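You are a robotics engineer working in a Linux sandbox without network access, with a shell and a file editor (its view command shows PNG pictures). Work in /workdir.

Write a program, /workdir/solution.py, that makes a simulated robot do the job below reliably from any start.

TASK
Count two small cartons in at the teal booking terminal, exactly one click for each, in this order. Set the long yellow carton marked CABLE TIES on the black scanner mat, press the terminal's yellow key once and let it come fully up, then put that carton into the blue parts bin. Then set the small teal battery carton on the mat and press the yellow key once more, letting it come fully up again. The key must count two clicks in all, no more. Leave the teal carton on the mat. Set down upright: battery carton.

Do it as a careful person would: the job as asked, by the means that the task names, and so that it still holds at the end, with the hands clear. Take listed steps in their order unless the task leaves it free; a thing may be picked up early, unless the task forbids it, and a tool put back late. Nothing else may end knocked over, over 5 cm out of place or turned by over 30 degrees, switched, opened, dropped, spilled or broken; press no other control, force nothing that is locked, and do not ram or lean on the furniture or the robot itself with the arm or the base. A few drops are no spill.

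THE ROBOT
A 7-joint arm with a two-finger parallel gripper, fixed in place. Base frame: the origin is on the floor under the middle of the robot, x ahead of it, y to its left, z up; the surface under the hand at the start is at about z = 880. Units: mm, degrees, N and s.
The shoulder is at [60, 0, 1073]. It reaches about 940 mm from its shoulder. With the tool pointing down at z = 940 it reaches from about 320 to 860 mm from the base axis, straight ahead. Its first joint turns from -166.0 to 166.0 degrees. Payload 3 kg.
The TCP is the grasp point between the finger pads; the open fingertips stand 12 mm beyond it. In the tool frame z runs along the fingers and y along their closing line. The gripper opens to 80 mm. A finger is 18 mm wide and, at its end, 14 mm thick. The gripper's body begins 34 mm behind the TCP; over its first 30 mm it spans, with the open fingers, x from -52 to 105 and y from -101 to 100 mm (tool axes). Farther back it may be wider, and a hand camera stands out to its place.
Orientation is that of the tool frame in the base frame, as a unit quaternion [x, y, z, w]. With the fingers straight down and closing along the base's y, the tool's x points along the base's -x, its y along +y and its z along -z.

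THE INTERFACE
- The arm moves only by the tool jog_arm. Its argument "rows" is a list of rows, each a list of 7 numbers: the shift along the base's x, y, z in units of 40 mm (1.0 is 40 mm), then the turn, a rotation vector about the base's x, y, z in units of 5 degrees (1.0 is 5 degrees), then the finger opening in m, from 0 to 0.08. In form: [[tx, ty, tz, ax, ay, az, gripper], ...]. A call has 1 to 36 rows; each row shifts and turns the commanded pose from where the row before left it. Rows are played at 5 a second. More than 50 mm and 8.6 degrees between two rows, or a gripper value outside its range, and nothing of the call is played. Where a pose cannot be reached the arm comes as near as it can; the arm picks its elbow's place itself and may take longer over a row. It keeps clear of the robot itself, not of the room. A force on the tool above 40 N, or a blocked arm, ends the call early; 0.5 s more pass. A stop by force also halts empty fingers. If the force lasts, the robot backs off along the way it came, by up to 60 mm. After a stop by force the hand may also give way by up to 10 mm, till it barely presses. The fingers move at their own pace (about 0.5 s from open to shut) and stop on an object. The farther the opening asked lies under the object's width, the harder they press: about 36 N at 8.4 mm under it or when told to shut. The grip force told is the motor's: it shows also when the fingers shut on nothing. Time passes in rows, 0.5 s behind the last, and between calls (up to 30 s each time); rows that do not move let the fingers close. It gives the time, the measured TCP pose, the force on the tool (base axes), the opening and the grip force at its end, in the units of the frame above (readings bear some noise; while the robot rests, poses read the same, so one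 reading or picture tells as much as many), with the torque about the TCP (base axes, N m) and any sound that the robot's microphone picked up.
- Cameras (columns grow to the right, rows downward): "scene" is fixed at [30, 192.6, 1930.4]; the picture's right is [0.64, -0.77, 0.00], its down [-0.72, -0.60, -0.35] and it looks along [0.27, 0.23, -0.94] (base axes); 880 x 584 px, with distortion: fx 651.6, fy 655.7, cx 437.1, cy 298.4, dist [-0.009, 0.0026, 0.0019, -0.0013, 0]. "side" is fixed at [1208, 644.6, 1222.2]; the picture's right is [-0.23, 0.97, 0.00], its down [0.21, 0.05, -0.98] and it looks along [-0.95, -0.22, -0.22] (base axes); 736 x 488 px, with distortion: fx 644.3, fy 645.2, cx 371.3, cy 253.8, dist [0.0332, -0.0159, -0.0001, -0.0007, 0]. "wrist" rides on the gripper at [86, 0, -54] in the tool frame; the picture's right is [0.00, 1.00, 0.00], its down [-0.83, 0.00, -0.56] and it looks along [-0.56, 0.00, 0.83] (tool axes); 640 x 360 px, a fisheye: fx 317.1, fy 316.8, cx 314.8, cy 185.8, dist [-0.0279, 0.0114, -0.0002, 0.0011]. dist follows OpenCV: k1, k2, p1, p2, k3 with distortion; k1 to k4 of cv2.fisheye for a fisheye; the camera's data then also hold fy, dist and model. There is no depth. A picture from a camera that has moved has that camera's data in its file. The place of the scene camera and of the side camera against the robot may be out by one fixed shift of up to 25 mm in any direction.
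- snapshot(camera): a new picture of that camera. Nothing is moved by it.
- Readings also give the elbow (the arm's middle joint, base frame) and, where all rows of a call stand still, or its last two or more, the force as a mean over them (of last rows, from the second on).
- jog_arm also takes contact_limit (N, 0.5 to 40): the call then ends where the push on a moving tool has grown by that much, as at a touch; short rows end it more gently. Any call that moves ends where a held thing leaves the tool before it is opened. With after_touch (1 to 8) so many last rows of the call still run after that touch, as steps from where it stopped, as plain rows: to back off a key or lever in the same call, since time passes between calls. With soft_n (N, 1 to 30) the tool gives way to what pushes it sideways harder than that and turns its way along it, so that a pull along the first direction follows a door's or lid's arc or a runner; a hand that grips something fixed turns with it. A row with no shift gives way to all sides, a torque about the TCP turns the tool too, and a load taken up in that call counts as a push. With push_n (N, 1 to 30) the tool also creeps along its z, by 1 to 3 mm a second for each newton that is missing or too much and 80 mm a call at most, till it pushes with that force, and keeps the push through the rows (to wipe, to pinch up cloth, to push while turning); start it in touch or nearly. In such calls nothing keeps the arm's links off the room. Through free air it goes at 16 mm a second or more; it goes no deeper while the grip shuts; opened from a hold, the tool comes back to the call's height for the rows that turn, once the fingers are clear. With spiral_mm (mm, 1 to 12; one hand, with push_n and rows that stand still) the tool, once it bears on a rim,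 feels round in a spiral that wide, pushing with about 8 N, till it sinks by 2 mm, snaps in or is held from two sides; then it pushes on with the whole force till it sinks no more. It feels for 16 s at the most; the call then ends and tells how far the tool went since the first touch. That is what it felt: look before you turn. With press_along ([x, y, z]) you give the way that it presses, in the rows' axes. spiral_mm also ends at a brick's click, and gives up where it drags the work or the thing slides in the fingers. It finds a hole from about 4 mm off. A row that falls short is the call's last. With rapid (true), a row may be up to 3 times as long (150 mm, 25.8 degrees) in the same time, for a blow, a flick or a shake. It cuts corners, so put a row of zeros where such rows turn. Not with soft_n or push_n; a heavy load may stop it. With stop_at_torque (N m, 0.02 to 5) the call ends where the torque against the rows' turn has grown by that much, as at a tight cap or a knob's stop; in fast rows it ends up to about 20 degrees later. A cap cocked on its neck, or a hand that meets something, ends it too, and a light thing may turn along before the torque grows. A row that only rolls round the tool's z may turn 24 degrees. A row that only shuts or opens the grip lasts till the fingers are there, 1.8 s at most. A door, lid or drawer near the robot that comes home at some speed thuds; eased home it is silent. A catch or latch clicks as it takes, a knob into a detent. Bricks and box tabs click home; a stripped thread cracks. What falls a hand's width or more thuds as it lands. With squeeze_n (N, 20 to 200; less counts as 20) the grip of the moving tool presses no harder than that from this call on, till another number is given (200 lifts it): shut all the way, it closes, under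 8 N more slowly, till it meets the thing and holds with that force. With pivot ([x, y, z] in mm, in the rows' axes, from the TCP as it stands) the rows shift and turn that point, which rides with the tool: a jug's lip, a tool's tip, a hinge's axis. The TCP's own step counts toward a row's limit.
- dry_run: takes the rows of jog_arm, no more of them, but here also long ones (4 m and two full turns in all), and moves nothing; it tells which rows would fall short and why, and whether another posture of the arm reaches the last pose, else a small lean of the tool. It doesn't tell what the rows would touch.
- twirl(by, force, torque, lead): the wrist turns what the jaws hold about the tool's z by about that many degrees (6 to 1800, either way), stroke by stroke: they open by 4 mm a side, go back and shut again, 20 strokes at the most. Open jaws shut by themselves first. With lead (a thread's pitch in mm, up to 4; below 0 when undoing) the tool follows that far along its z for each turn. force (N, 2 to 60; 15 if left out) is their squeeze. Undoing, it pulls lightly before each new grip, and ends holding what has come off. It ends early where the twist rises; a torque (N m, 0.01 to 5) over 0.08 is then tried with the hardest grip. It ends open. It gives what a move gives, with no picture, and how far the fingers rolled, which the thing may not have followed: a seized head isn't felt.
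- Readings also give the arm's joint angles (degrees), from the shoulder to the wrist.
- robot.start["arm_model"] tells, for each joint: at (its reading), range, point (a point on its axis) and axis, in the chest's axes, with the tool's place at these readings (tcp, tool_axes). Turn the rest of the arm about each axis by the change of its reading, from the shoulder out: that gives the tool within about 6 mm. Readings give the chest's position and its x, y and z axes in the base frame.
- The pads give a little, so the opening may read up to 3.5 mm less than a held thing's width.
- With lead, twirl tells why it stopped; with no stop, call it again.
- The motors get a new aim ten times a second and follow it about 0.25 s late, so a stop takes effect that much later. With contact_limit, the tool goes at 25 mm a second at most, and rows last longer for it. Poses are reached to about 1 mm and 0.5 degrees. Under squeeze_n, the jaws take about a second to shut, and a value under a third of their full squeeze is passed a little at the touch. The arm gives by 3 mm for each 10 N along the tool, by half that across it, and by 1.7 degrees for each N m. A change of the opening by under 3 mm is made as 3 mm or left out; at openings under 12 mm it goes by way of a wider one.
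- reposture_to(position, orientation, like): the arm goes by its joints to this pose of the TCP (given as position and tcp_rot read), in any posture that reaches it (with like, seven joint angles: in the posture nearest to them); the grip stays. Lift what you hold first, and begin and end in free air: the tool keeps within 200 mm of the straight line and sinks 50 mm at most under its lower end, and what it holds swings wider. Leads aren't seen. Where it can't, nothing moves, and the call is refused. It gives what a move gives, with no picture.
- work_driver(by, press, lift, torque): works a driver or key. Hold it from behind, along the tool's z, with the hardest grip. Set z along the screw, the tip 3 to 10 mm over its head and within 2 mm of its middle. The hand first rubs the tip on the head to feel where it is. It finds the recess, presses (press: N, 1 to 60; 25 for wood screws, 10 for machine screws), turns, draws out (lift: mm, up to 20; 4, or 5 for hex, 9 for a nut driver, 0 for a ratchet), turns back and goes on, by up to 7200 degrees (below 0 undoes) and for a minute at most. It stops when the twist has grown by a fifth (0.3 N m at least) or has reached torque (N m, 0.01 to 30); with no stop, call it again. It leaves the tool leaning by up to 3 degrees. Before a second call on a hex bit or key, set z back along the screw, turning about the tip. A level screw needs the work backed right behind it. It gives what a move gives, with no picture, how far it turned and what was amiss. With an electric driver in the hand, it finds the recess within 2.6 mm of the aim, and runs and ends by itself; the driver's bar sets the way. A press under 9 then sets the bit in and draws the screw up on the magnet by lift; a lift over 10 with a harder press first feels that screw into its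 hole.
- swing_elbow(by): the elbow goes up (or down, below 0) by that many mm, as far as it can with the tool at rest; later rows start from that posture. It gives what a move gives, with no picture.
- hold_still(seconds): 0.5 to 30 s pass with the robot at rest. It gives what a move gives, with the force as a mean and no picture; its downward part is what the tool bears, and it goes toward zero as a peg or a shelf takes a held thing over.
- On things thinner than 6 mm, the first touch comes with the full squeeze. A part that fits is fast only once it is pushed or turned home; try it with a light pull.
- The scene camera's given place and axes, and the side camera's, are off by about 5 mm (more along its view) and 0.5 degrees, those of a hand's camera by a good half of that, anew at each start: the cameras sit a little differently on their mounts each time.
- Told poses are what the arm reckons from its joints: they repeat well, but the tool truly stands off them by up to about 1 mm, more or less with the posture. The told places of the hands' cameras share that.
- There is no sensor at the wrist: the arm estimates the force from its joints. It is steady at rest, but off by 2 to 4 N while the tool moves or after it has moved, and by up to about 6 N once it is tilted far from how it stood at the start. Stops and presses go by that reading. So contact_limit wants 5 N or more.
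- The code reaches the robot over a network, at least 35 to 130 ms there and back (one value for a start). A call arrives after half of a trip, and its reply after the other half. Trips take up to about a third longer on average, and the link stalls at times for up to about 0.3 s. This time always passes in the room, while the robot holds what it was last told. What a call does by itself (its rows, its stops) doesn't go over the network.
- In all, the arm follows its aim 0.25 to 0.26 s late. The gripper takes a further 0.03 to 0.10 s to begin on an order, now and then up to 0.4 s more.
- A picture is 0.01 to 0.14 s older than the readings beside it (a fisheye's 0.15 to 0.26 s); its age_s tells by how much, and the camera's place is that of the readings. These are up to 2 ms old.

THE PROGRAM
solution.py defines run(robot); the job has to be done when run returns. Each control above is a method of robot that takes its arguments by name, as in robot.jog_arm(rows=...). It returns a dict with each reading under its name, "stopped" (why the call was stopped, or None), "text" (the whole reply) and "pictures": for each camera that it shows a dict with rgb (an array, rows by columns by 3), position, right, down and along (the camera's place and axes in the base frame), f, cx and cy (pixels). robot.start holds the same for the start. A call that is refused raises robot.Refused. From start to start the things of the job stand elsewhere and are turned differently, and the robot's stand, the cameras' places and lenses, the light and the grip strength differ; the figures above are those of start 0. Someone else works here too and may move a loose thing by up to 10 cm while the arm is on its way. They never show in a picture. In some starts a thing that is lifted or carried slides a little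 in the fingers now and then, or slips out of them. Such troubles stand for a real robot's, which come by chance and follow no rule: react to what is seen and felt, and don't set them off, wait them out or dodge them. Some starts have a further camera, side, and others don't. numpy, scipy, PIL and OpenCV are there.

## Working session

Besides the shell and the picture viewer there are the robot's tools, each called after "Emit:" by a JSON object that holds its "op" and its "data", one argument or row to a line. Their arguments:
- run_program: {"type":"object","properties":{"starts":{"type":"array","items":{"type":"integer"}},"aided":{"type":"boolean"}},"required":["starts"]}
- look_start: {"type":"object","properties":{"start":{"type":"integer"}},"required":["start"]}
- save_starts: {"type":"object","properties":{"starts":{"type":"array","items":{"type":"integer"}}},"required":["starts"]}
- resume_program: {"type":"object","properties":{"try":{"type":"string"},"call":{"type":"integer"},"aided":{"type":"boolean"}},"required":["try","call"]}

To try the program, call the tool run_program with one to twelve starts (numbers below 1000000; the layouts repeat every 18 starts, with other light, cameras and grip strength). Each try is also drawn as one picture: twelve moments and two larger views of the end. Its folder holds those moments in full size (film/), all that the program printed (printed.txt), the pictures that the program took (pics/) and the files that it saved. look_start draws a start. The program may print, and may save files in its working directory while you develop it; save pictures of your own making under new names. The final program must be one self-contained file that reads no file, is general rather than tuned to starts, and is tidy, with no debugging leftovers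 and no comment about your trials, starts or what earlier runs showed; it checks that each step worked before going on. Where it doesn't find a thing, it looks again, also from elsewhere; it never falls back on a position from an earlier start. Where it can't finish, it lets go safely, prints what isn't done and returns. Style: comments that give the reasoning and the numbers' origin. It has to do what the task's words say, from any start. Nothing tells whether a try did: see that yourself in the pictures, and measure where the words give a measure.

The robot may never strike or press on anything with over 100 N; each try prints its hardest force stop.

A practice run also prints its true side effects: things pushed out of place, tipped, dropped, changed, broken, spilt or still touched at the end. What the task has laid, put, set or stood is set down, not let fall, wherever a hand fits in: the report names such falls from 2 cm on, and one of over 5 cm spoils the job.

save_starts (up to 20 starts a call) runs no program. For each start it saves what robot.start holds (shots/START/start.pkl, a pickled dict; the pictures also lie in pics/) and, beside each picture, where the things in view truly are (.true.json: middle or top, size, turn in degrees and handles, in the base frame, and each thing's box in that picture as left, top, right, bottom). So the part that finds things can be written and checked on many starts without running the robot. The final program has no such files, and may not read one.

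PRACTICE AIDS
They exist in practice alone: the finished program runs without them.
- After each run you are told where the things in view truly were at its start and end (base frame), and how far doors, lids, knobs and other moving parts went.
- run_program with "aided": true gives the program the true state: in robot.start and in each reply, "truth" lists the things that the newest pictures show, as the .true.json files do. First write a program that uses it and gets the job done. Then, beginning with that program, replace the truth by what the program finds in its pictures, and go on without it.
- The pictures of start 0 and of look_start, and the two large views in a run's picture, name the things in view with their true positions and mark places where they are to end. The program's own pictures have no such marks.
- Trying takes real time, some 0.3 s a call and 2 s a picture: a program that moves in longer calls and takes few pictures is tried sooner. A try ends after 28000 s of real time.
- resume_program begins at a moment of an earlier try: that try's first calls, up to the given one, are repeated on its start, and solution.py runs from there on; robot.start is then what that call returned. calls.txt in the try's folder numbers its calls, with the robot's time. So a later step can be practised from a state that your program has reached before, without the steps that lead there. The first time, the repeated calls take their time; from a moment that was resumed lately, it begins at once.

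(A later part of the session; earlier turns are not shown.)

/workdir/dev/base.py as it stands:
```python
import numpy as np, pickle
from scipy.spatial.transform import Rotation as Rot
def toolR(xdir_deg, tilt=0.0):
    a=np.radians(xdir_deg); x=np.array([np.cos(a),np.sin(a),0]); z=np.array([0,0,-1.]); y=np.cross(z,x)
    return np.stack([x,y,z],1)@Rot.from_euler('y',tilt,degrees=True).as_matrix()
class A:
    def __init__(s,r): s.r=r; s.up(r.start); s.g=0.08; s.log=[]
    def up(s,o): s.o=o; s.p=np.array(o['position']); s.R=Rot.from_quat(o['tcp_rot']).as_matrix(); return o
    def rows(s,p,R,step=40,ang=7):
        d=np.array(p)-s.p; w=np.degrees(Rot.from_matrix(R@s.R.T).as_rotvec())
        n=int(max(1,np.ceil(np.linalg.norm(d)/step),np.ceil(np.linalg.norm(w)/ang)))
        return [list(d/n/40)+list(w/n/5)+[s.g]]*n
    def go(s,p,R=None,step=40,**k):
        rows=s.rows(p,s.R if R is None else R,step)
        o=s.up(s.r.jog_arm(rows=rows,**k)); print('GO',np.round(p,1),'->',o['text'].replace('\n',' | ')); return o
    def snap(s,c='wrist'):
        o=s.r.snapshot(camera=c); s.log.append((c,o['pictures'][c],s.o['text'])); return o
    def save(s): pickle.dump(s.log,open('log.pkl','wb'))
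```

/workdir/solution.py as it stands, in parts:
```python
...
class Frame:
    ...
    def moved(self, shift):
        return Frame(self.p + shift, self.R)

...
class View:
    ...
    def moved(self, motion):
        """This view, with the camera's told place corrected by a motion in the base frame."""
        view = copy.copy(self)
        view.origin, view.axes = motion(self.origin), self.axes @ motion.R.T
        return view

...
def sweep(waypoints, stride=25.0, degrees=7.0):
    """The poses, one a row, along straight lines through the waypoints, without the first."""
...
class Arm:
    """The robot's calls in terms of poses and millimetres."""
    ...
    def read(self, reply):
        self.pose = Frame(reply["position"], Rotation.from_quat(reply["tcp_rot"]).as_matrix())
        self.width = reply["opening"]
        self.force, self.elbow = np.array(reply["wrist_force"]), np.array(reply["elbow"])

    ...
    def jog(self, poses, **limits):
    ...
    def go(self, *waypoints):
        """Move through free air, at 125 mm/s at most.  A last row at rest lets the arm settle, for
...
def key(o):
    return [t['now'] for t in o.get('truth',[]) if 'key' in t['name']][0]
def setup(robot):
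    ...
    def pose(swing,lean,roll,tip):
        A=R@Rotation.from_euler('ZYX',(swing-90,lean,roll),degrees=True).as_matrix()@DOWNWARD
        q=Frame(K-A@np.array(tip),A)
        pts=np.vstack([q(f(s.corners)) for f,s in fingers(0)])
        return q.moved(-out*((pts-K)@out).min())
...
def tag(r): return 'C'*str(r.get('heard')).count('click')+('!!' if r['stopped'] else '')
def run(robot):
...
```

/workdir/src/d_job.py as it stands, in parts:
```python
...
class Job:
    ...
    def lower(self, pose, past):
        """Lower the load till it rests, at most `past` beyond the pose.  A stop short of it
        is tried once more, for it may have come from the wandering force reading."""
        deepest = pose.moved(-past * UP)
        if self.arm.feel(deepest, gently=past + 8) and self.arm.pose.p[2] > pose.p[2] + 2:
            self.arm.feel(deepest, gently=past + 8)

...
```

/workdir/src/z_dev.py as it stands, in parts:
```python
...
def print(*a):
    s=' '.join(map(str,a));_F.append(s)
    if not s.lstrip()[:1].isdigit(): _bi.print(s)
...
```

```bash
cd /workdir && for d in runs/01[6-9]*; do echo "$d: $(cat $d/dev.txt $d/printed.txt 2>/dev/null | grep -B1 -A0 click | grep -o 'F\[[^]]*\]' | tr '\n' ' ')"; done; cat /tmp/base.py /tmp/common.py; sed -n 1,200p solution.py | tail -60
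```

```text
runs/016_start16: F[-1.0, 1.1, 1.6] F[-1.0, 1.1, 2.0] F[-0.2, 1.3, 1.9] F[-0.2, 1.5, 2.0] 
runs/016_start17: F[-2.6, 1.3, 0.3] F[-2.3, 1.8, 2.0] F[-1.9, -0.2, 1.1] F[-2.3, -0.2, 2.5] 
runs/016_start3: F[0.7, 0.3, 2.3] F[0.5, -0.9, 2.3] F[-0.2, -0.6, 3.6] F[-1.1, -0.5, 4.4] 
runs/016_start6: F[0.3, 0.1, 1.8] F[-0.6, -2.9, 1.5] F[1.4, -0.3, 2.0] F[1.4, -0.2, 2.5] 
runs/017_start0: F[1.7, 0.2, 1.6] F[1.8, 0.3, 1.8] F[1.4, 2.1, 2.1] F[1.9, 0.7, 2.6] 
runs/017_start2: F[-0.4, -1.0, 5.0] F[-0.9, -2.9, 5.8] F[-0.5, -0.2, 4.6] F[-0.4, -0.8, 5.3] 
runs/018_start0: F[0.2, 1.1, 1.2] F[0.1, 1.2, 1.5] F[0.7, 2.2, -1.3] F[0.9, 2.6, -0.8] 
runs/018_start10: F[0.3, 1.3, 2.8] F[-0.4, 1.6, 3.8] F[-1.1, 2.3, 1.7] F[-0.6, 0.7, 2.3] 
runs/018_start4: F[0.0, -0.8, 1.8] F[-0.1, -1.0, 2.2] F[-0.6, 0.2, 3.9] F[-0.3, -2.0, 3.1] 
runs/018_start5: F[0.7, -0.5, 2.3] F[0.6, -1.8, 2.3] F[1.0, 0.8, 4.4] F[1.0, 0.4, 4.5] 
runs/018_start8: F[-1.3, -0.3, 2.9] F[0.7, -1.7, 2.7] 
runs/018_start9: F[0.2, -0.5, 5.1] F[-0.9, -2.1, 5.1] F[0.4, -0.5, 5.2] F[0.2, -0.4, 5.2] 
runs/019_start109: F[-0.4, -0.6, 3.6] F[-0.5, -3.0, 4.7] 
runs/019_start115: F[-0.4, -1.3, 4.4] F[-0.7, -1.5, 4.5] F[-0.2, -0.8, 2.1] F[-1.2, -0.7, 2.3] 
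runs/019_start119: F[0.3, 0.5, 2.1] F[0.4, 1.0, 2.3] F[0.3, 0.6, 1.9] F[0.7, 0.7, 2.9] 
runs/019_start120: F[-0.2, 0.8, 2.5] F[-1.0, -1.9, 0.9] F[0.1, 0.6, 2.4] F[0.0, 0.9, 2.7] 
runs/019_start121: F[-0.5, 2.6, 2.1] F[-1.0, 3.0, 2.1] F[-0.3, -0.1, 4.1] F[-0.4, 0.0, 4.2] 
runs/019_start122: F[0.6, 1.1, 3.4] F[1.4, 0.3, 4.1] F[1.5, 2.2, 3.2] F[2.1, 0.5, 3.8] 
runs/019_start123: F[-1.5, -2.0, 1.2] F[-4.0, -2.0, 2.1] F[-0.4, -0.8, 1.3] F[-1.1, -2.3, 1.8] F[0.5, -2.1, 2.6] F[0.7, -2.2, 3.0] 
runs/019_start8: F[0.0, 0.0, 2.6] F[-1.9, -2.3, 3.8] 
"""Count two cartons in at the booking terminal, with one click of its key for each.

Every thing of the job has a measured solid model.  Its place is found by laying the model's
outline on the colour edges of a picture: roughly with the scene camera, and exactly with the
hand camera just before the hand acts on it.  Hand poses and routes are picked from candidates
that the arm can reach and that keep hand, wrist and load clear of those models.  Whatever ends
in a touch is done slowly and under a contact limit.

Units are mm, degrees and N; places are in the base frame unless a comment names another.
"""

import collections
import contextlib
import copy
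import functools
import heapq
import itertools

import cv2
import numpy as np
from scipy import ndimage
from scipy.spatial.transform import Rotation


class GiveUp(Exception):
    """The job cannot go on; the text says why."""


class Hindered(Exception):
    """A step did not go as planned, and may be tried again after a new look."""


class Slipped(Exception):
    """The carton has left the fingers."""


# ---------------------------------------------------------------------------------------------
# Geometry
# ---------------------------------------------------------------------------------------------

UP = np.array([0.0, 0.0, 1.0])
DOWNWARD = np.diag([1.0, -1.0, -1.0])  # tool axes with the fingers down and the camera along +x


def turn(axis, degrees):
    return Rotation.from_euler(axis, degrees, degrees=True).as_matrix()


def length(vector):
    return float(np.linalg.norm(vector))


def unit(vector):
    return vector / max(length(vector), 1e-9)


def bearing(vector):
    return float(np.degrees(np.arctan2(vector[1], vector[0])))


def ring(radius, count=8):
    angles = np.arange(count) * 2 * np.pi / count
    return radius * np.stack([np.cos(angles), np.sin(angles), np.zeros(count)], axis=1)


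class Frame:
    """A rigid pose: origin p and axes R.  Calling it maps its own points into the parent."""

    def __init__(self, p=(0, 0, 0), R=np.eye(3)):
        self.p, self.R = np.array(p, float), np.array(R, float)

    def __call__(self, points):
        return np.asarray(points, float) @ self.R.T + self.p

    def __matmul__(self, other):
        return Frame(self(other.p), self.R @ other.R)

    def inverse(self):
        return Frame(-self.p @ self.R, self.R.T)

    def moved(self, shift):
        return Frame(self.p + shift, self.R)

    def backed(self, distance):
        """The pose drawn back along its own z, the way the fingers point."""
        return self.moved(-distance * self.R[:, 2])

    def turn_to(self, other):
        """The rotation vector, in degrees about the base axes, from this pose to the other."""
        return Rotation.from_matrix(other.R @ self.R.T).as_rotvec(degrees=True)

    def gap_to(self, other):
        """How far two poses differ; a degree counts as 1 mm, its arc at a carton's end."""
        return max(length(other.p - self.p), length(self.turn_to(other)))


class Prism:
    """A convex solid: an anticlockwise profile in (y, z), drawn out along x."""

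    def __init__(self, x_range, profile):
        profile = np.array(profile, float)
        count = len(profile)
        near, far = (np.column_stack([np.full(count, float(x)), profile]) for x in x_range)
        sides = np.roll(profile, -1, axis=0) - profile
        self.corners = np.vstack([near, far])
        self.normals = np.array([unit(np.array([0, dz, -dy])) for dy, dz in sides]
                                + [(-1, 0, 0), (1, 0, 0)])
        self.offsets = (self.corners @ self.normals.T).max(axis=0)
        self.edges = []  # both ends of each edge, and the two faces that meet in it
        for i in range(count):
            j = (i + 1) % count
            self.edges += [(near[i], near[j], i, count), (far[i], far[j], i, count + 1),
                           (near[j], far[j], i, j)]
        # At 6 mm spacing a 3 mm bin wall cannot pass between two points unnoticed.
        self.wire = np.vstack([np.linspace(a, b, int(length(b - a) / 6) + 2)
                               for a, b, _, _ in self.edges])

    def distance(self, points):
        """Distance of the points from the solid, negative inside it."""
        over = points @ self.normals.T - self.offsets
        return np.linalg.norm(np.maximum(over, 0), axis=-1) + np.minimum(over.max(axis=-1), 0)

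    def edge_samples(self, spacing):
        """Evenly spread points on the edges, with each one's direction and two faces."""
        points, directions, faces = [], [], []
        for a, b, first, second in self.edges:
            count = int(round(length(b - a) / spacing))
            points += [a + (b - a) * (k + 0.5) / count for k in range(count)]
            directions += [unit(b - a)] * count
            faces += [(first, second)] * count
        return np.array(points), np.array(directions), np.array(faces)


def block(x_range, y_range, z_range):
    (y0, y1), (z0, z1) = y_range, z_range
    return Prism(x_range, [(y0, z0), (y1, z0), (y1, z1), (y0, z1)])


def patch(x_half, y_half):
    """A grid of points on a level rectangle round the origin."""
    return np.array([(x, y, 0.0) for x in np.linspace(-x_half, x_half, 7)
                     for y in np.linspace(-y_half, y_half, 4)])


# ---------------------------------------------------------------------------------------------
# The things.  Their sizes are measured on the equipment; their places never are assumed.
# ---------------------------------------------------------------------------------------------

BENCH = 880.0  # the working surface, as the robot's description gives it
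MAT_HALF, MAT_THICKNESS = 150.0, 4.0


class Model:
    """What a thing looks like and what room it takes.  The origin is on its top.

    shape, colour: the solid whose outline shows in that colour against `ground`.
    cues: (colour, radius) rings round the origin, a quick test of where it may stand at all.
    face: (colour, points) on its top, which tell it from a mere outline.
    step, yaws: the grid of the search.  solids: what the arm has to keep clear of.
    trust: for points on the shape's edges, how surely the colour ends there (0 to 1).
    """

    def __init__(self, shape, colour, cues, face, step, yaws, solids=None, ground=None,
                 trust=lambda points: 1.0):
        self.shape, self.colour, self.cues, self.face = shape, colour, cues, face
        self.step, self.yaws, self.ground, self.trust = step, yaws, ground, trust
        self.solids = solids or [shape]
        self.size = np.ptp(shape.corners, axis=0)
        self.height = -shape.corners[:, 2].min()
        girth = self.size[0] + self.size[1]
        self.sparse, self.dense = shape.edge_samples(girth / 9), shape.edge_samples(girth / 50)


class Thing:
    """A model at a place.  `score` (0 to 1) tells how well a picture bore that out."""

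    def __init__(self, model, frame, score=0.0):
        self.model, self.frame, self.score = model, frame, score

    def corners(self):
        return self.frame(self.model.shape.corners)

    def middle(self):
        return self.corners().mean(axis=0)


def carton_model(colour, long, wide, high):
    """The lower half of a carton bears labels and lies in shadow, so its edges count for less."""
    shape = block((-long / 2, long / 2), (-wide / 2, wide / 2), (-high, 0))
    return Model(shape, colour, [(colour, wide / 2 - 5)], (colour, patch(long / 2 - 6, wide / 2 - 5)),
                 step=5, yaws=range(0, 180, 10),
                 trust=lambda points: np.where(points[:, 2] > -0.45 * high, 1, 0.2))


# The scanner's head (70 x 75, 395 to 440 over the mat's middle) hangs on a boom from a post
# behind the mat; all three are taken a little larger here.  The mat's y points to the post.
MAT = Model(
    block((-MAT_HALF, MAT_HALF), (-MAT_HALF, MAT_HALF), (-MAT_THICKNESS, 0)), "black",
    [("black", 60), ("black", 115)], ("black", patch(130, 130)), step=12, yaws=range(0, 90, 5),
    solids=[block((-38, 38), (-45, 50), (386, 450)), block((-15, 15), (50, 200), (380, 450)),
            block((-32, 32), (152, 212), (-MAT_THICKNESS, 450))],
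    ground="wood")

# The terminal is a desk of 260 x 160 whose panel rises from 40 to 100 toward +y.  Its origin is
# the middle of the key's cap; the second solid covers dial and power switch, the third the key.
PANEL_SLOPE = 20.5
PANEL = Frame(R=turn("x", PANEL_SLOPE))  # z stands out of the panel, against the key's travel
DESK = Prism((-220, 40), [(-38, -62), (122, -62), (122, 38), (-38, -22)])
TERMINAL = Model(
    DESK, "teal", [("key", 4), ("black", 26)],
    ("black", PANEL(patch(110, 35) + (-90, 12, -7))), step=6, yaws=range(0, 360, 3),
    solids=[DESK, block((-210, -75), (-20, 32), (-62, 32)),
            Prism((-18, 18), [(-14, -62), (14, -62), (14, 6), (-14, -5)])])

# The bin is 110 x 160 x 80 with walls of 3; toward +y its sides slope down to a low front.  The
# two boxes of fuses in it leave no room beside them, so a carton comes to rest on their tops.
BIN_PROFILE = [(-80, -80), (80, -80), (80, -40), (42, 0), (-80, 0)]
BIN = Model(
    Prism((-55, 55), BIN_PROFILE), "blue", [("blue", 58)],
    ("blue", np.vstack([patch(50, 75)[:4], patch(50, 75)[-4:]])),
    step=8, yaws=range(0, 360, 8),
    # The bin is open: no edge runs across it where the slope begins.
    trust=lambda points: 1.0 - np.isclose(points[:, 1:], BIN_PROFILE[3]).all(axis=1),
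    # From above its ends look alike, so the arm takes all four walls to be of full height.
    solids=[block(x, y, (-80, 0)) for x, y in (((-55, -52), (-80, 80)), ((52, 55), (-80, 80)),
                                               ((-55, 55), (-80, -77)), ((-55, 55), (77, 80)))])
BIN_CONTENTS = BENCH + 33  # a floor of 3 and boxes of 30

# Each carton as it should stand, then as it may lie after a fall: on its side, on its end.
TIES = [carton_model("yellow", *size) for size in ((110, 50, 40), (110, 40, 50), (50, 40, 110))]
CELLS = [carton_model("teal", *size) for size in ((75, 32, 54), (75, 54, 32), (54, 32, 75))]

# A green box with a black top lies near the cartons.  It is no part of the job, only in the way.
DEVICE = Model(block((-40, 40), (-60, 60), (-50, 0)), "green", [("green", 42)], ("black", patch(30, 50)),
               step=8, yaws=range(0, 180, 10))

MODELS = {"mat": [MAT], "terminal": [TERMINAL], "bin": [BIN], "ties": TIES, "cells": CELLS,
          "device": [DEVICE]}
# The bin holds a yellow box and the terminal is teal: their pixels say nothing about a carton.
LOOKALIKE = {"ties": "bin", "cells": "terminal"}


# ---------------------------------------------------------------------------------------------
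# Seeing
# ---------------------------------------------------------------------------------------------

# Ranges of hue (degrees), saturation and value.  They are wide enough for a colour cast of some
# 12 degrees; the wood (saturation up to 0.52) stays under the cartons' yellow (0.65 and more).
COLOURS = {
    "yellow": ((36, 68), (0.60, 1), (0.18, 1)),
    "key": ((36, 68), (0.38, 1), (0.35, 1)),
    "green": ((85, 138), (0.40, 1), (0.15, 1)),
    "teal": ((146, 197), (0.30, 1), (0.10, 1)),
    "blue": ((204, 236), (0.42, 1), (0.08, 1)),
    "wood": ((15, 65), (0.12, 0.6), (0.25, 1)),
    "black": ((0, 360), (0, 0.33), (0, 0.42)),
}
FISHEYE_RIM = 325  # px from the middle; beyond it the hand camera's picture is dark
SLIDES = (0, 1, 5)  # of x, y, z and the turns about them: how a standing thing can move


class View:
    """One picture with its camera."""

    def __init__(self, picture):
        self.camera = picture
        self.origin = np.array(picture["position"], float)
        self.axes = np.array([picture["right"], picture["down"], picture["along"]], float)
        self.rgb = cv2.GaussianBlur(np.asarray(picture["rgb"], np.float32) / 255, (0, 0), 0.8)
        self.hsv = cv2.cvtColor(self.rgb, cv2.COLOR_RGB2HSV)
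        self.masks = {}
        self.clear = np.ones(self.rgb.shape[:2], np.float32)  # 0 where the picture tells nothing
        if picture.get("model") == "fisheye":
            rows, columns = np.indices(self.clear.shape)
            self.clear[np.hypot(columns - picture["cx"], rows - picture["cy"]) > FISHEYE_RIM] = 0

    def moved(self, motion):
        """This view, with the camera's told place corrected by a motion in the base frame."""
        view = copy.copy(self)
        view.origin, view.axes = motion(self.origin), self.axes @ motion.R.T
        return view

    def project(self, points):
        """Pixel (column, row) of each point, by OpenCV's two lens models."""
        camera, k = self.camera, self.camera.get("dist", np.zeros(5))
        x, y, z = np.moveaxis((points - self.origin) @ self.axes.T, -1, 0)
        if camera.get("model") == "fisheye":
            radius = np.hypot(x, y) + 1e-9
            angle = np.minimum(np.arctan2(radius, z), 1.6)
            s = angle ** 2
            scale = angle * (1 + s * (k[0] + s * (k[1] + s * (k[2] + s * k[3])))) / radius
            a, b = x * scale, y * scale
        else:
            x, y = x / np.maximum(z, 1), y / np.maximum(z, 1)
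            s = np.minimum(x * x + y * y, 1.5)  # farther out the polynomial would fold back
            scale = 1 + s * (k[0] + s * (k[1] + s * k[4]))
< truncated lines 317-561 >
..., 0, 72)])


@functools.lru_cache(maxsize=None)
def fingers(opening):
    """Both fingers as solids: a pad 15 thick, and a shank that widens to 27 toward the hand."""
    gap = opening / 2
    pad = block((-9, 9), (gap, gap + 15), (-6, FINGERTIP))
    shank = Prism((-9, 9), [(gap, -34), (gap + 27, -34), (gap + 27, -22), (gap + 15, -6), (gap, -6)])
    return [(Frame(R=turn("z", side)), solid) for side in (0, 180) for solid in (pad, shank)]


def hand_pose(place, heading, lean=0.0, roll=0.0):
    """The fingers down and the camera toward `heading`; `lean` points them away from the camera."""
    axes = Rotation.from_euler("ZYX", (heading, lean, roll), degrees=True).as_matrix()
    return Frame(place, axes @ DOWNWARD)


def inward(place):
    """The heading from a place to the robot.  A camera on that side looks out over the bench."""
    return bearing(place - SHOULDER) + 180


def hand_angles(pose):
    """Heading, lean and roll.  The heading is counted round the way that the last joint can turn:
    its range (-209 to 119) has its middle 45 degrees from the camera facing inward."""
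    heading, lean, roll = Rotation.from_matrix(pose.R @ DOWNWARD).as_euler("ZYX", degrees=True)
    middle = inward(pose.p) + 45
    return np.array([middle + (heading - middle + 180) % 360 - 180, lean, roll])


def twist(pose):
    """About what the last joint reads in this pose."""
    return inward(pose.p) - hand_angles(pose)[0]


def wrist_middle(pose, forearm=None):
    """It lies toward the forearm, which comes roughly from the shoulder if its axis is not given."""
    along = pose.R[:, 2]
    back = SHOULDER - pose.p if forearm is None else -forearm
    return pose.p - HAND * along + WRIST_OFFSET * unit(back - (back @ along) * along)


def overreach(pose):
    """By how much the pose is out of the arm's span, or nearer than 25 degrees to a stop of the
    last joint; 0 if it is in reach."""
    span, last_joint = length(wrist_middle(pose) - SHOULDER), twist(pose)
    return max(0, span - LONGEST_SPAN, SHORTEST_SPAN - span, last_joint - 94, -184 - last_joint)


def elbow_circle(pose):
    """The axes of the circle on which the elbow may lie: toward the wrist, to the left, up."""
    way = unit(wrist_middle(pose) - SHOULDER)
    up = unit(UP - way[2] * way)
    return np.column_stack([way, np.cross(up, way), up])


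def arm_balls(pose):
    """Rows of (x, y, z, radius) that cover wrist and forearm, wherever the robot puts its elbow."""
    span = min(length(wrist_middle(pose) - SHOULDER), LONGEST_SPAN)
    cosine = (span ** 2 + FOREARM ** 2 - UPPER_ARM ** 2) / (2 * span * FOREARM)
    dip = np.arccos(min(cosine, 1)) + np.radians(FOREARM_KINK)
    axes = elbow_circle(pose)
    balls = [np.column_stack([pose(HAND_BALLS[:, :3]), HAND_BALLS[:, 3]])]
    for swing in np.radians(np.linspace(-ELBOW_SWING, ELBOW_SWING, 5)):
        forearm = axes @ (np.cos(dip), -np.sin(dip) * np.sin(swing), -np.sin(dip) * np.cos(swing))
        left = unit(np.cross(forearm, pose.R[:, 2]))
        middles = wrist_middle(pose, forearm) + FOREARM_BALLS[:, :2] @ (-forearm, left)
        balls.append(np.column_stack([middles, FOREARM_BALLS[:, 2]]))
    return np.vstack(balls)


def viewpoint(target, heading, lean, distance):
    """The hand pose from which the camera looks straight at the target from that far."""
    pose = hand_pose(target, heading, lean)
    return pose.moved(-pose.R @ (EYE + distance * GAZE))


def sweep(waypoints, stride=25.0, degrees=7.0):
    """The poses, one a row, along straight lines through the waypoints, without the first."""
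    poses = []
    for start, end in zip(waypoints, waypoints[1:]):
        first, last = hand_angles(start), hand_angles(end)
        count = int(np.ceil(max(length(end.p - start.p) / stride, length(last - first) / degrees) - 1e-3))
        poses += [hand_pose(start.p + share * (end.p - start.p), *(first + share * (last - first)))
                  for share in np.linspace(0, 1, count + 1)[1:]]
    return poses


def detours(start, goal):
    """Ways from start to goal as (length, waypoints): straight, raised, drawn in to the robot."""
    def corners(pose, height):
        raised = pose.moved(max(height - pose.p[2], 0) * UP)
        return [raised] + [raised.moved(pull * turn("z", inward(pose.p) + aside)[:, 0])
                           for pull in (100, 220) for aside in (0, 45, -45)]

    low = min(start.p[2], goal.p[2])
    for height in [low + rise for rise in (0, 15, 30, 50, 80, 130)] + [max(start.p[2], goal.p[2])]:
        for first, last in itertools.product(corners(start, height), corners(goal, height)):
            waypoints = [start, first, last, goal]
            yield sum(length(b.p - a.p) for a, b in zip(waypoints, waypoints[1:])), waypoints


def ranked(options, judge):
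    """The (cost, option) pairs, cheapest first.  `judge` is slow, so it is asked only as an
    option comes up; it adds to the cost, or rules the option out with infinity."""
    heap = [(cost, number, False, option) for number, (cost, option) in enumerate(options)]
    heapq.heapify(heap)
    while heap:
        cost, number, judged, option = heapq.heappop(heap)
        if judged:
            yield cost, option
        elif (extra := judge(option)) < np.inf:
            heapq.heappush(heap, (cost + extra, number, True, option))


def cheapest(options, judge):
    return next(ranked(options, judge), (np.inf, None))


def tightness(gap, least, ample):
    """The cost of a clearance: none if it is ample, 20 at the least allowed, infinite below."""
    return np.inf if gap < least else 20 * max(ample - gap, 0) / (ample - least)


class Room:
    """The things as last seen, by name."""

    def __init__(self):
        self.things = {}

    def solids(self):
        for thing in self.things.values():
            for solid in thing.model.solids:
                yield thing.frame, solid

    def clearance(self, poses, opening, load=None, touching_down=False):
        """The least gap, up to 40, between the room and the hand, arm and load in these poses.

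        `load` is the held carton in the tool frame.  Only in touching down, slowly and under a
        contact limit, may anything come lower than the clutter on the bench.
        """
        tips = np.vstack([frame(solid.wire) for frame, solid in fingers(round(opening))])
        carried = load.frame(load.model.shape.wire) if load else np.empty((0, 3))
        body, tips, carried = (np.vstack([pose(part) for pose in poses])
                               for part in (HAND_BODY, tips, carried))
        balls = np.vstack([arm_balls(pose) for pose in poses])
        points = np.vstack([body, tips, carried])
        if touching_down:
            gap = min(40, tips[:, 2].min() - BENCH, body[:, 2].min() - BENCH - MAT_THICKNESS)
        else:
            gap = min(40, points[:, 2].min() - BENCH - CLUTTER)
        low, high = points.min(axis=0), points.max(axis=0)
        for frame, solid in self.solids():
            corners, local = frame(solid.corners), frame.inverse()
            gap = min(gap, (solid.distance(local(balls[:, :3])) - balls[:, 3]).min())
            if max((corners.min(axis=0) - high).max(), (low - corners.max(axis=0)).max()) < gap:
                gap = min(gap, solid.distance(local(points)).min())
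        return gap


# ---------------------------------------------------------------------------------------------
# Driving the arm
# ---------------------------------------------------------------------------------------------

MOST_ROWS = 36
SQUEEZE = 20  # N, the gentlest grip there is: these are light cartons
TOUCH = 7  # N, just over the 2 to 4 N by which the force reading wanders in a move


class Arm:
    """The robot's calls in terms of poses and millimetres."""

    def __init__(self, robot):
        self.robot = robot
        self.opening = WIDEST  # as asked; `width` is as measured
        self.load = None  # the carton in the fingers, as a Thing in the tool frame
        self.read(robot.start)

    def read(self, reply):
        self.pose = Frame(reply["position"], Rotation.from_quat(reply["tcp_rot"]).as_matrix())
        self.width = reply["opening"]
        self.force, self.elbow = np.array(reply["wrist_force"]), np.array(reply["elbow"])

    def picture(self, camera):
        return self.robot.snapshot(camera=camera)["pictures"][camera]

    def rows(self, poses):
        return [[*((b.p - a.p) / 40).tolist(), *(a.turn_to(b) / 5).tolist(), self.opening / 1000]
                for a, b in zip([self.pose] + poses, poses)]

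    def can_follow(self, waypoints):
        """Ask the robot itself, which knows its joints and its own body, in few and long rows."""
        poses = sweep([self.pose] + waypoints, stride=120, degrees=40)
        try:
            return not poses or "would fall short" not in self.robot.dry_run(rows=self.rows(poses))["text"]
        except self.robot.Refused:
            return False

    def jog(self, poses, **limits):
        reply = self.robot.jog_arm(rows=self.rows(poses), **limits)
        self.read(reply)
        # Fingers that are 6 mm closer than the carton is wide hold nothing; the pads give by 3.5.
        if self.load and ("left the tool" in reply["text"] or self.width < self.load.model.size[1] - 6):
            self.load = None
            raise Slipped("the carton left the fingers")
        return reply

    def push(self, shift):
        """Shift the arm's aim, which in a push lies ahead of the tool."""
        return self.jog([self.pose.moved(shift)])

    def go(self, *waypoints):
        """Move through free air, at 125 mm/s at most.  A last row at rest lets the arm settle, for
        a picture may be a quarter of a second old."""
        poses = sweep([self.pose, *waypoints]) + [waypoints[-1]]
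        for first in range(0, len(poses), MOST_ROWS):
            reply = self.jog(poses[first:first + MOST_ROWS])
            if reply["stopped"]:
                raise Hindered(reply["stopped"])
        if self.pose.gap_to(waypoints[-1]) > 6:
            raise Hindered("the arm fell short of its aim")

    def raise_elbow(self):
        """Bring the elbow upright again once it has drifted by a third of what is allowed for."""
        _, left, up = (self.elbow - SHOULDER) @ elbow_circle(self.pose)
        if abs(bearing((up, left))) > ELBOW_SWING / 3:
            with contextlib.suppress(self.robot.Refused):
                self.read(self.robot.swing_elbow(by=100))  # it stops where the elbow is highest

    def feel(self, goal, gently=0.0):
        """Move straight to the goal unless something is touched first; tell whether it was.

        A stop takes a quarter of a second, in which the push grows by 3.3 N a millimetre.  So the
        last `gently` mm, where a touch is meant to come, go in rows of 1.25 mm (6 mm/s).
        """
        way = goal.p - self.pose.p
        near = goal.moved(-unit(way) * min(gently, length(way)))
        poses = sweep([self.pose, near], stride=15) + sweep([near, goal], stride=1.25) or [goal]
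        return any(self.jog(poses[first:first + MOST_ROWS], contact_limit=TOUCH)["stopped"]
                   for first in range(0, len(poses), MOST_ROWS))

    def set_fingers(self, opening):
        self.load = None
        if opening != self.opening:
            self.opening = opening
            self.jog([self.pose], squeeze_n=SQUEEZE)

def key(o):
    return [t['now'] for t in o.get('truth',[]) if 'key' in t['name']][0]
def setup(robot):
    t=[t for t in robot.snapshot(camera='wrist')['truth'] if 'key' in t['name']][0]
    out=-unit(np.array(t['axis']));K=np.array(t['handles'][0]);R=turn('z',bearing(-out)-90)@PANEL.R
    def pose(swing,lean,roll,tip):
        A=R@Rotation.from_euler('ZYX',(swing-90,lean,roll),degrees=True).as_matrix()@DOWNWARD
        q=Frame(K-A@np.array(tip),A)
        pts=np.vstack([q(f(s.corners)) for f,s in fingers(0)])
        return q.moved(-out*((pts-K)@out).min())
    return out,R,pose
def tag(r): return 'C'*str(r.get('heard')).count('click')+('!!' if r['stopped'] else '')
    return np.array([(x, y, 0.0) for x in np.linspace(-x_half, x_half, 7)
                     for y in np.linspace(-y_half, y_half, 4)])


# ---------------------------------------------------------------------------------------------
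# The things.  Their sizes are measured on the equipment; their places never are assumed.
# ---------------------------------------------------------------------------------------------

BENCH = 880.0  # the working surface, as the robot's description gives it
MAT_HALF, MAT_THICKNESS = 150.0, 4.0


class Model:
    """What a thing looks like and what room it takes.  The origin is on its top.

    shape, colour: the solid whose outline shows in that colour against `ground`.
    cues: (colour, radius) rings round the origin, a quick test of where it may stand at all.
    face: (colour, points) on its top, which tell it from a mere outline.
    step, yaws: the grid of the search.  solids: what the arm has to keep clear of.
    trust: for points on the shape's edges, how surely the colour ends there (0 to 1).
    """

    def __init__(self, shape, colour, cues, face, step, yaws, solids=None, ground=None,
                 trust=lambda points: 1.0):
        self.shape, self.colour, self.cues, self.face = shape, colour, cues, face
        self.step, self.yaws, self.ground, self.trust = step, yaws, ground, trust
        self.solids = solids or [shape]
        self.size = np.ptp(shape.corners, axis=0)
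        self.height = -shape.corners[:, 2].min()
        girth = self.size[0] + self.size[1]
        self.sparse, self.dense = shape.edge_samples(girth / 9), shape.edge_samples(girth / 50)


class Thing:
    """A model at a place.  `score` (0 to 1) tells how well a picture bore that out."""

    def __init__(self, model, frame, score=0.0):
        self.model, self.frame, self.score = model, frame, score

    def corners(self):
        return self.frame(self.model.shape.corners)

    def middle(self):
        return self.corners().mean(axis=0)


def carton_model(colour, long, wide, high):
    """The lower half of a carton bears labels and lies in shadow, so its edges count for less."""
    shape = block((-long / 2, long / 2), (-wide / 2, wide / 2), (-high, 0))
    return Model(shape, colour, [(colour, wide / 2 - 5)], (colour, patch(long / 2 - 6, wide / 2 - 5)),
                 step=5, yaws=range(0, 180, 10),
                 trust=lambda points: np.where(points[:, 2] > -0.45 * high, 1, 0.2))


# The scanner's head (70 x 75, 395 to 440 over the mat's middle) hangs on a boom from a post
# behind the mat; all three are taken a little larger here.  The mat's y points to the post.
MAT = Model(
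    block((-MAT_HALF, MAT_HALF), (-MAT_HALF, MAT_HALF), (-MAT_THICKNESS, 0)), "black",
    [("black", 60), ("black", 115)], ("black", patch(130, 130)), step=12, yaws=range(0, 90, 5),
    solids=[block((-38, 38), (-45, 50), (386, 450)), block((-15, 15), (50, 200), (380, 450)),
```

```bash
cd /workdir && tail -32 solution.py; tail -c 1500 runs/021_start123/printed.txt
```

```text
        self.load = None
        if opening != self.opening:
            self.opening = opening
            self.jog([self.pose], squeeze_n=SQUEEZE)

def key(o):
    return [t['now'] for t in o.get('truth',[]) if 'key' in t['name']][0]
def setup(robot):
    t=[t for t in robot.snapshot(camera='wrist')['truth'] if 'key' in t['name']][0]
    out=-unit(np.array(t['axis']));K=np.array(t['handles'][0]);R=turn('z',bearing(-out)-90)@PANEL.R
    def pose(swing,lean,roll,tip):
        A=R@Rotation.from_euler('ZYX',(swing-90,lean,roll),degrees=True).as_matrix()@DOWNWARD
        q=Frame(K-A@np.array(tip),A)
        pts=np.vstack([q(f(s.corners)) for f,s in fingers(0)])
        return q.moved(-out*((pts-K)@out).min())
    return out,R,pose
def tag(r): return 'C'*str(r.get('heard')).count('click')+('!!' if r['stopped'] else '')
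def run(robot):
    import re
    arm=Arm(robot); arm.opening=0; out,R,pose=setup(robot); rng=np.random.default_rng(1)
    p=pose(0,0,0,(0,0,12))
    for stride in (0.8,1.1,1.5):
        log=[];ks=[];F=[]
        for rep in range(130):
            if rep%10==0: p=pose(rng.choice([0,0,20,-20]),rng.choice([0,0,6,12]),0,(0,0,12)); arm.go(p.moved(14*out))
            q=p.moved(R@np.append(rng.uniform(-2,2,2),rng.uniform(-1.5,1.5)))
            a=q.moved(4*out)
            r=arm.jog([q.moved(10*out),a,a]+sweep([a,q.moved(-7*out)],stride=stride)); s=tag(r);ks.append(key(r))
            if r['stopped']: F.append(re.search(r'limit at (\d+)',r['stopped'])[1])
            r=arm.jog([arm.pose.moved(16*out)])
            log.append(s+tag(r).lower())
        print(stride,dict(collections.Counter(log)),sorted(collections.Counter(ks).items()),F)
0.8 {'C': 124, 'C!!': 5, 'C!!c': 1} [(1.0, 1), (2.0, 1), (2.1, 1), (2.2, 2), (2.4, 1), (3.0, 124)] ['40', '40', '40', '40', '40', '40']
1.1 {'C': 123, 'C!!': 6, 'CC!!': 1} [(2.1, 1), (2.3, 2), (2.4, 2), (2.6, 1), (2.8, 1), (3.0, 123)] ['40', '40', '40', '40', '40', '40', '40']
1.5 {'C': 122, 'C!!': 7, 'CC!!': 1} [(1.9, 1), (2.0, 2), (2.1, 1), (2.3, 1), (2.4, 1), (2.5, 1), (3.0, 123)] ['40', '40', '40', '40', '40', '40', '40', '40']
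```

```bash
cd /workdir && python3 - <<'E'
s=open('solution.py').read()
i=s.index('def run(robot):')
s=s[:i]+'''def run(robot):
    import re
    arm=Arm(robot); arm.opening=0; out,R,pose=setup(robot); rng=np.random.default_rng(2)
    for stride,depth,same in ((0.8,5,0),(0.8,5,1),(0.8,6.5,1)):
        log=[];ks=[];F=[]
        for rep in range(130):
            if rep%10==0: sl=(rng.choice([0,0,20,-20]),rng.choice([0,0,6,12])); p=pose(*sl,0,(0,0,12)); arm.go(p.moved(14*out))
            dz=rng.uniform(-1.5,1.5);q=p.moved(R@np.append(rng.uniform(-2,2,2),dz))
            a=q.moved(4*out);b=q.moved(-depth*out)
            r=arm.jog([q.moved(10*out),a,a]+sweep([a,b],stride=stride)+[b,b,b.moved(6*out),b.moved(16*out)]*same); s=tag(r);ks.append(key(r))
            if r['stopped'] or s!='C': F.append((s,re.findall(r'row \\d+',r['stopped'] or ''),tuple(map(int,sl)),round(dz,1)))
            if r['stopped'] or not same: r=arm.jog([arm.pose.moved(16*out)]); s+=tag(r).lower()
            log.append(s)
        print(stride,depth,same,dict(collections.Counter(log)),sorted(collections.Counter(ks).items()),F)
'''
open('solution.py','w').write(s)
E
```

```text
(no output)
```

Emit:
{"op": "resume_program", "data": {
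  "try": "019_start123",
  "call": 176,
  "aided": true
}}

```text
start 123: the program ran to its end; ended at 2005 s after 581 calls; force stops 31, the hardest at 40 N; side effects: none; picture: runs/022_start123/film.png
truly, at the start (base frame, mm): cable tie box middle [459.0, -88.0, 900.0], turned -138.0 degrees; scanner mat top [628.0, -320.0, 884.0], turned -90.0 degrees; booking terminal scan key middle [710.0, -90.0, 938.0], slid to -0.0 (shut 0.0, open 3.0); parts bin middle [590.0, -600.0, 920.0], turned 90.0 degrees; battery box middle [339.0, -153.0, 907.0], turned 58.0 degrees; marker pen middle [388.0, -530.0, 889.0], turned -20.0 degrees
truly, at the end (base frame, mm): cable tie box middle [578.0, -600.0, 933.0], turned 180.0 degrees; scanner mat top [628.0, -320.0, 884.0], turned -90.0 degrees; booking terminal scan key middle [710.0, -90.0, 938.0], slid to -0.0 (shut 0.0, open 3.0); parts bin middle [590.0, -600.0, 920.0], turned 90.0 degrees; battery box middle [580.0, -321.0, 911.0], turned -30.0 degrees; booking terminal mode dial middle [712.0, 10.0, 947.0], turned to 0.0 degrees (shut 0.0, open 100.0); booking terminal power switch middle [717.0, 100.0, 955.0], turned to 50.0 degrees (shut 0.0, open 50.0); tagged direct box middle [428.0, 100.0, 905.0], turned -90.0 degrees
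truly, parts that move: booking terminal scan key slides from 0 (shut) to 3 (open) mm: -0 at the start, -0 to 3 on the way, -0 at the end; booking terminal mode dial turns from 0 (shut) to 100 (open) degrees: 0 at the start, 0 to 0 on the way, 0 at the end; booking terminal power switch turns from 0 (shut) to 50 (open) degrees: 50 at the start, 50 to 50 on the way, 50 at the end
0.8 5 0 {'C': 120, 'C!!': 10} [(2.2, 3), (2.3, 3), (2.4, 4), (2.5, 4), (2.6, 3), (2.7, 2), (2.8, 5), (2.9, 5), (3.0, 101)] [('C!!', ['row 15'], (-20, 0), 0.3), ('C!!', ['row 15'], (-20, 0), 1.2), ('C!!', ['row 15'], (0, 12), 1.0), ('C!!', ['row 14'], (0, 12), -0.9), ('C!!', ['row 15'], (0, 0), -1.3), ('C!!', ['row 14'], (0, 12), -0.7), ('C!!', ['row 15'], (0, 12), -0.2), ('C!!', ['row 14'], (-20, 0), -1.3), ('C!!', ['row 15'], (-20, 0), 0.9), ('C!!', ['row 15'], (-20, 12), 0.7)]
0.8 5 1 {'C': 118, 'C!!': 11, 'CC!!': 1} [(-0.0, 118), (1.9, 1), (2.1, 4), (2.2, 2), (2.3, 3), (2.4, 1), (2.5, 1)] [('C!!', ['row 16'], (20, 0), 1.1), ('C!!', ['row 16'], (0, 0), 1.3), ('C!!', ['row 14'], (0, 6), 0.1), ('C!!', ['row 17'], (20, 0), 1.1), ('C!!', ['row 16'], (20, 0), -1.2), ('CC!!', ['row 17'], (0, 12), 1.0), ('C!!', ['row 16'], (0, 12), 0.1), ('C!!', ['row 14'], (0, 0), -0.3), ('C!!', ['row 16'], (0, 0), 1.1), ('C!!', ['row 13'], (-20, 0), -0.8), ('C!!', ['row 15'], (-20, 0), -0.3), ('C!!', ['row 14'], (0, 0), -0.5)]
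0.8 6.5 1 {'C': 121, 'C!!': 8, 'CC!!': 1} [(-0.0, 121), (2.1, 1), (2.2, 1), (2.3, 3), (2.5, 1), (2.7, 1), (2.8, 1), (3.0, 1)] [('C!!', ['row 14'], (0, 0), -1.0), ('C!!', ['row 17'], (-20, 6), 0.9), ('C!!', ['row 15'], (0, 0), -0.1), ('C!!', ['row 16'], (0, 0), 0.3), ('C!!', ['row 16'], (0, 0), -0.0), ('CC!!', ['row 15'], (0, 6), 0.0), ('C!!', ['row 16'], (0, 6), 0.4), ('C!!', ['row 17'], (0, 6), 1.5), ('C!!', ['row 16'], (0, 12), 1.2)]
```

```bash
cd /workdir && python3 - <<'E'
s=open('solution.py').read()
i=s.index('def run(robot):')
s=s[:i]+'''def run(robot):
    import re
    arm=Arm(robot); arm.opening=0; out,R,pose=setup(robot); rng=np.random.default_rng(3)
    for stride,depth,op,tip in ((0.28,6,0,(0,0,12)),(0.5,6,0,(0,0,12)),(0.8,6,40,(0,27,12))):
        log=[];ks=[];F=[];arm.go(pose(0,0,0,(0,0,12)).moved(30*out));arm.opening=op
        for rep in range(120):
            if rep%10==0: sl=(rng.choice([0,0,20,-20]),rng.choice([0,0,6,12])); p=pose(*sl,0,(0,0,12)); p=p.moved(-p.R@(0,-tip[1],0)); arm.go(p.moved(14*out))
            dz=rng.uniform(-1.5,1.5);q=p.moved(R@np.append(rng.uniform(-2,2,2),dz))
            a=q.moved(3.5*out);b=q.moved(-depth*out)
            r=arm.jog([a,a]+sweep([a,b],stride=stride)); s=tag(r);ks.append(key(r))
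            if r['stopped'] or s!='C': F.append((s,re.findall(r'row \\d+',r['stopped'] or ''),tuple(map(int,sl)),round(dz,1)))
            r=arm.jog([arm.pose.moved(16*out)]); s+=tag(r).lower()
            log.append(s)
        print(stride,depth,op,dict(collections.Counter(log)),sorted(collections.Counter(ks).items()),F[:14])
'''
open('solution.py','w').write(s)
E
```

```text
(no output)
```

Emit:
{"op": "resume_program", "data": {
  "try": "019_start123",
  "call": 176,
  "aided": true
}}

```text
start 123: the program ran to its end; ended at 2430 s after 760 calls; force stops 23, the hardest at 40 N; side effects: none; picture: runs/023_start123/film.png
truly, at the start (base frame, mm): cable tie box middle [459.0, -88.0, 900.0], turned -138.0 degrees; scanner mat top [628.0, -320.0, 884.0], turned -90.0 degrees; booking terminal scan key middle [710.0, -90.0, 938.0], slid to -0.0 (shut 0.0, open 3.0); parts bin middle [590.0, -600.0, 920.0], turned 90.0 degrees; battery box middle [339.0, -153.0, 907.0], turned 58.0 degrees; marker pen middle [388.0, -530.0, 889.0], turned -20.0 degrees
truly, at the end (base frame, mm): cable tie box middle [578.0, -600.0, 933.0], turned 180.0 degrees; scanner mat top [628.0, -320.0, 884.0], turned -90.0 degrees; booking terminal scan key middle [710.0, -90.0, 938.0], slid to -0.0 (shut 0.0, open 3.0); parts bin middle [590.0, -600.0, 920.0], turned 90.0 degrees; battery box middle [580.0, -321.0, 911.0], turned -30.0 degrees; booking terminal mode dial middle [712.0, 10.0, 947.0], turned to 0.0 degrees (shut 0.0, open 100.0); booking terminal power switch middle [717.0, 100.0, 955.0], turned to 50.0 degrees (shut 0.0, open 50.0); tagged direct box middle [428.0, 100.0, 905.0], turned -90.0 degrees
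truly, parts that move: booking terminal scan key slides from 0 (shut) to 3 (open) mm: -0 at the start, -0 to 3 on the way, -0 at the end; booking terminal mode dial turns from 0 (shut) to 100 (open) degrees: 0 at the start, 0 to 0 on the way, 0 at the end; booking terminal power switch turns from 0 (shut) to 50 (open) degrees: 50 at the start, 50 to 50 on the way, 50 at the end
0.28 6 0 {'C': 116, 'C!!': 3, 'CCC!!': 1} [(2.2, 1), (2.3, 2), (2.4, 1), (3.0, 116)] [('C!!', ['row 28'], (0, 0), 0.7), ('C!!', ['row 23'], (0, 0), -1.0), ('CCC!!', ['row 24'], (-20, 0), -0.9), ('C!!', ['row 24'], (0, 0), -0.8)]
0.5 6 0 {'C': 112, 'C!!': 8} [(2.1, 2), (2.3, 1), (2.4, 1), (2.5, 2), (2.6, 2), (3.0, 112)] [('C!!', ['row 16'], (20, 12), -0.9), ('C!!', ['row 18'], (0, 6), 0.6), ('C!!', ['row 18'], (-20, 6), 0.8), ('C!!', ['row 19'], (20, 0), 1.2), ('C!!', ['row 19'], (0, 12), 0.4), ('C!!', ['row 15'], (0, 12), -1.3), ('C!!', ['row 19'], (0, 0), 0.6), ('C!!', ['row 17'], (0, 0), 0.5)]
0.8 6 40 {'C': 109, 'C!!': 11} [(2.0, 1), (2.1, 2), (2.2, 1), (2.3, 6), (2.4, 1), (2.5, 1), (2.6, 1), (2.7, 1), (2.8, 2), (2.9, 1), (3.0, 103)] [('C!!', ['row 14'], (0, 0), 0.5), ('C!!', ['row 13'], (-20, 12), -1.0), ('C!!', ['row 12'], (-20, 12), -0.5), ('C!!', ['row 14'], (-20, 0), 0.5), ('C!!', ['row 12'], (-20, 0), -0.2), ('C!!', ['row 13'], (-20, 0), 0.5), ('C!!', ['row 13'], (-20, 0), -0.3), ('C!!', ['row 14'], (20, 0), 1.4), ('C!!', ['row 13'], (0, 6), 0.1), ('C!!', ['row 14'], (-20, 12), 1.0), ('C!!', ['row 12'], (0, 0), -1.5)]
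```

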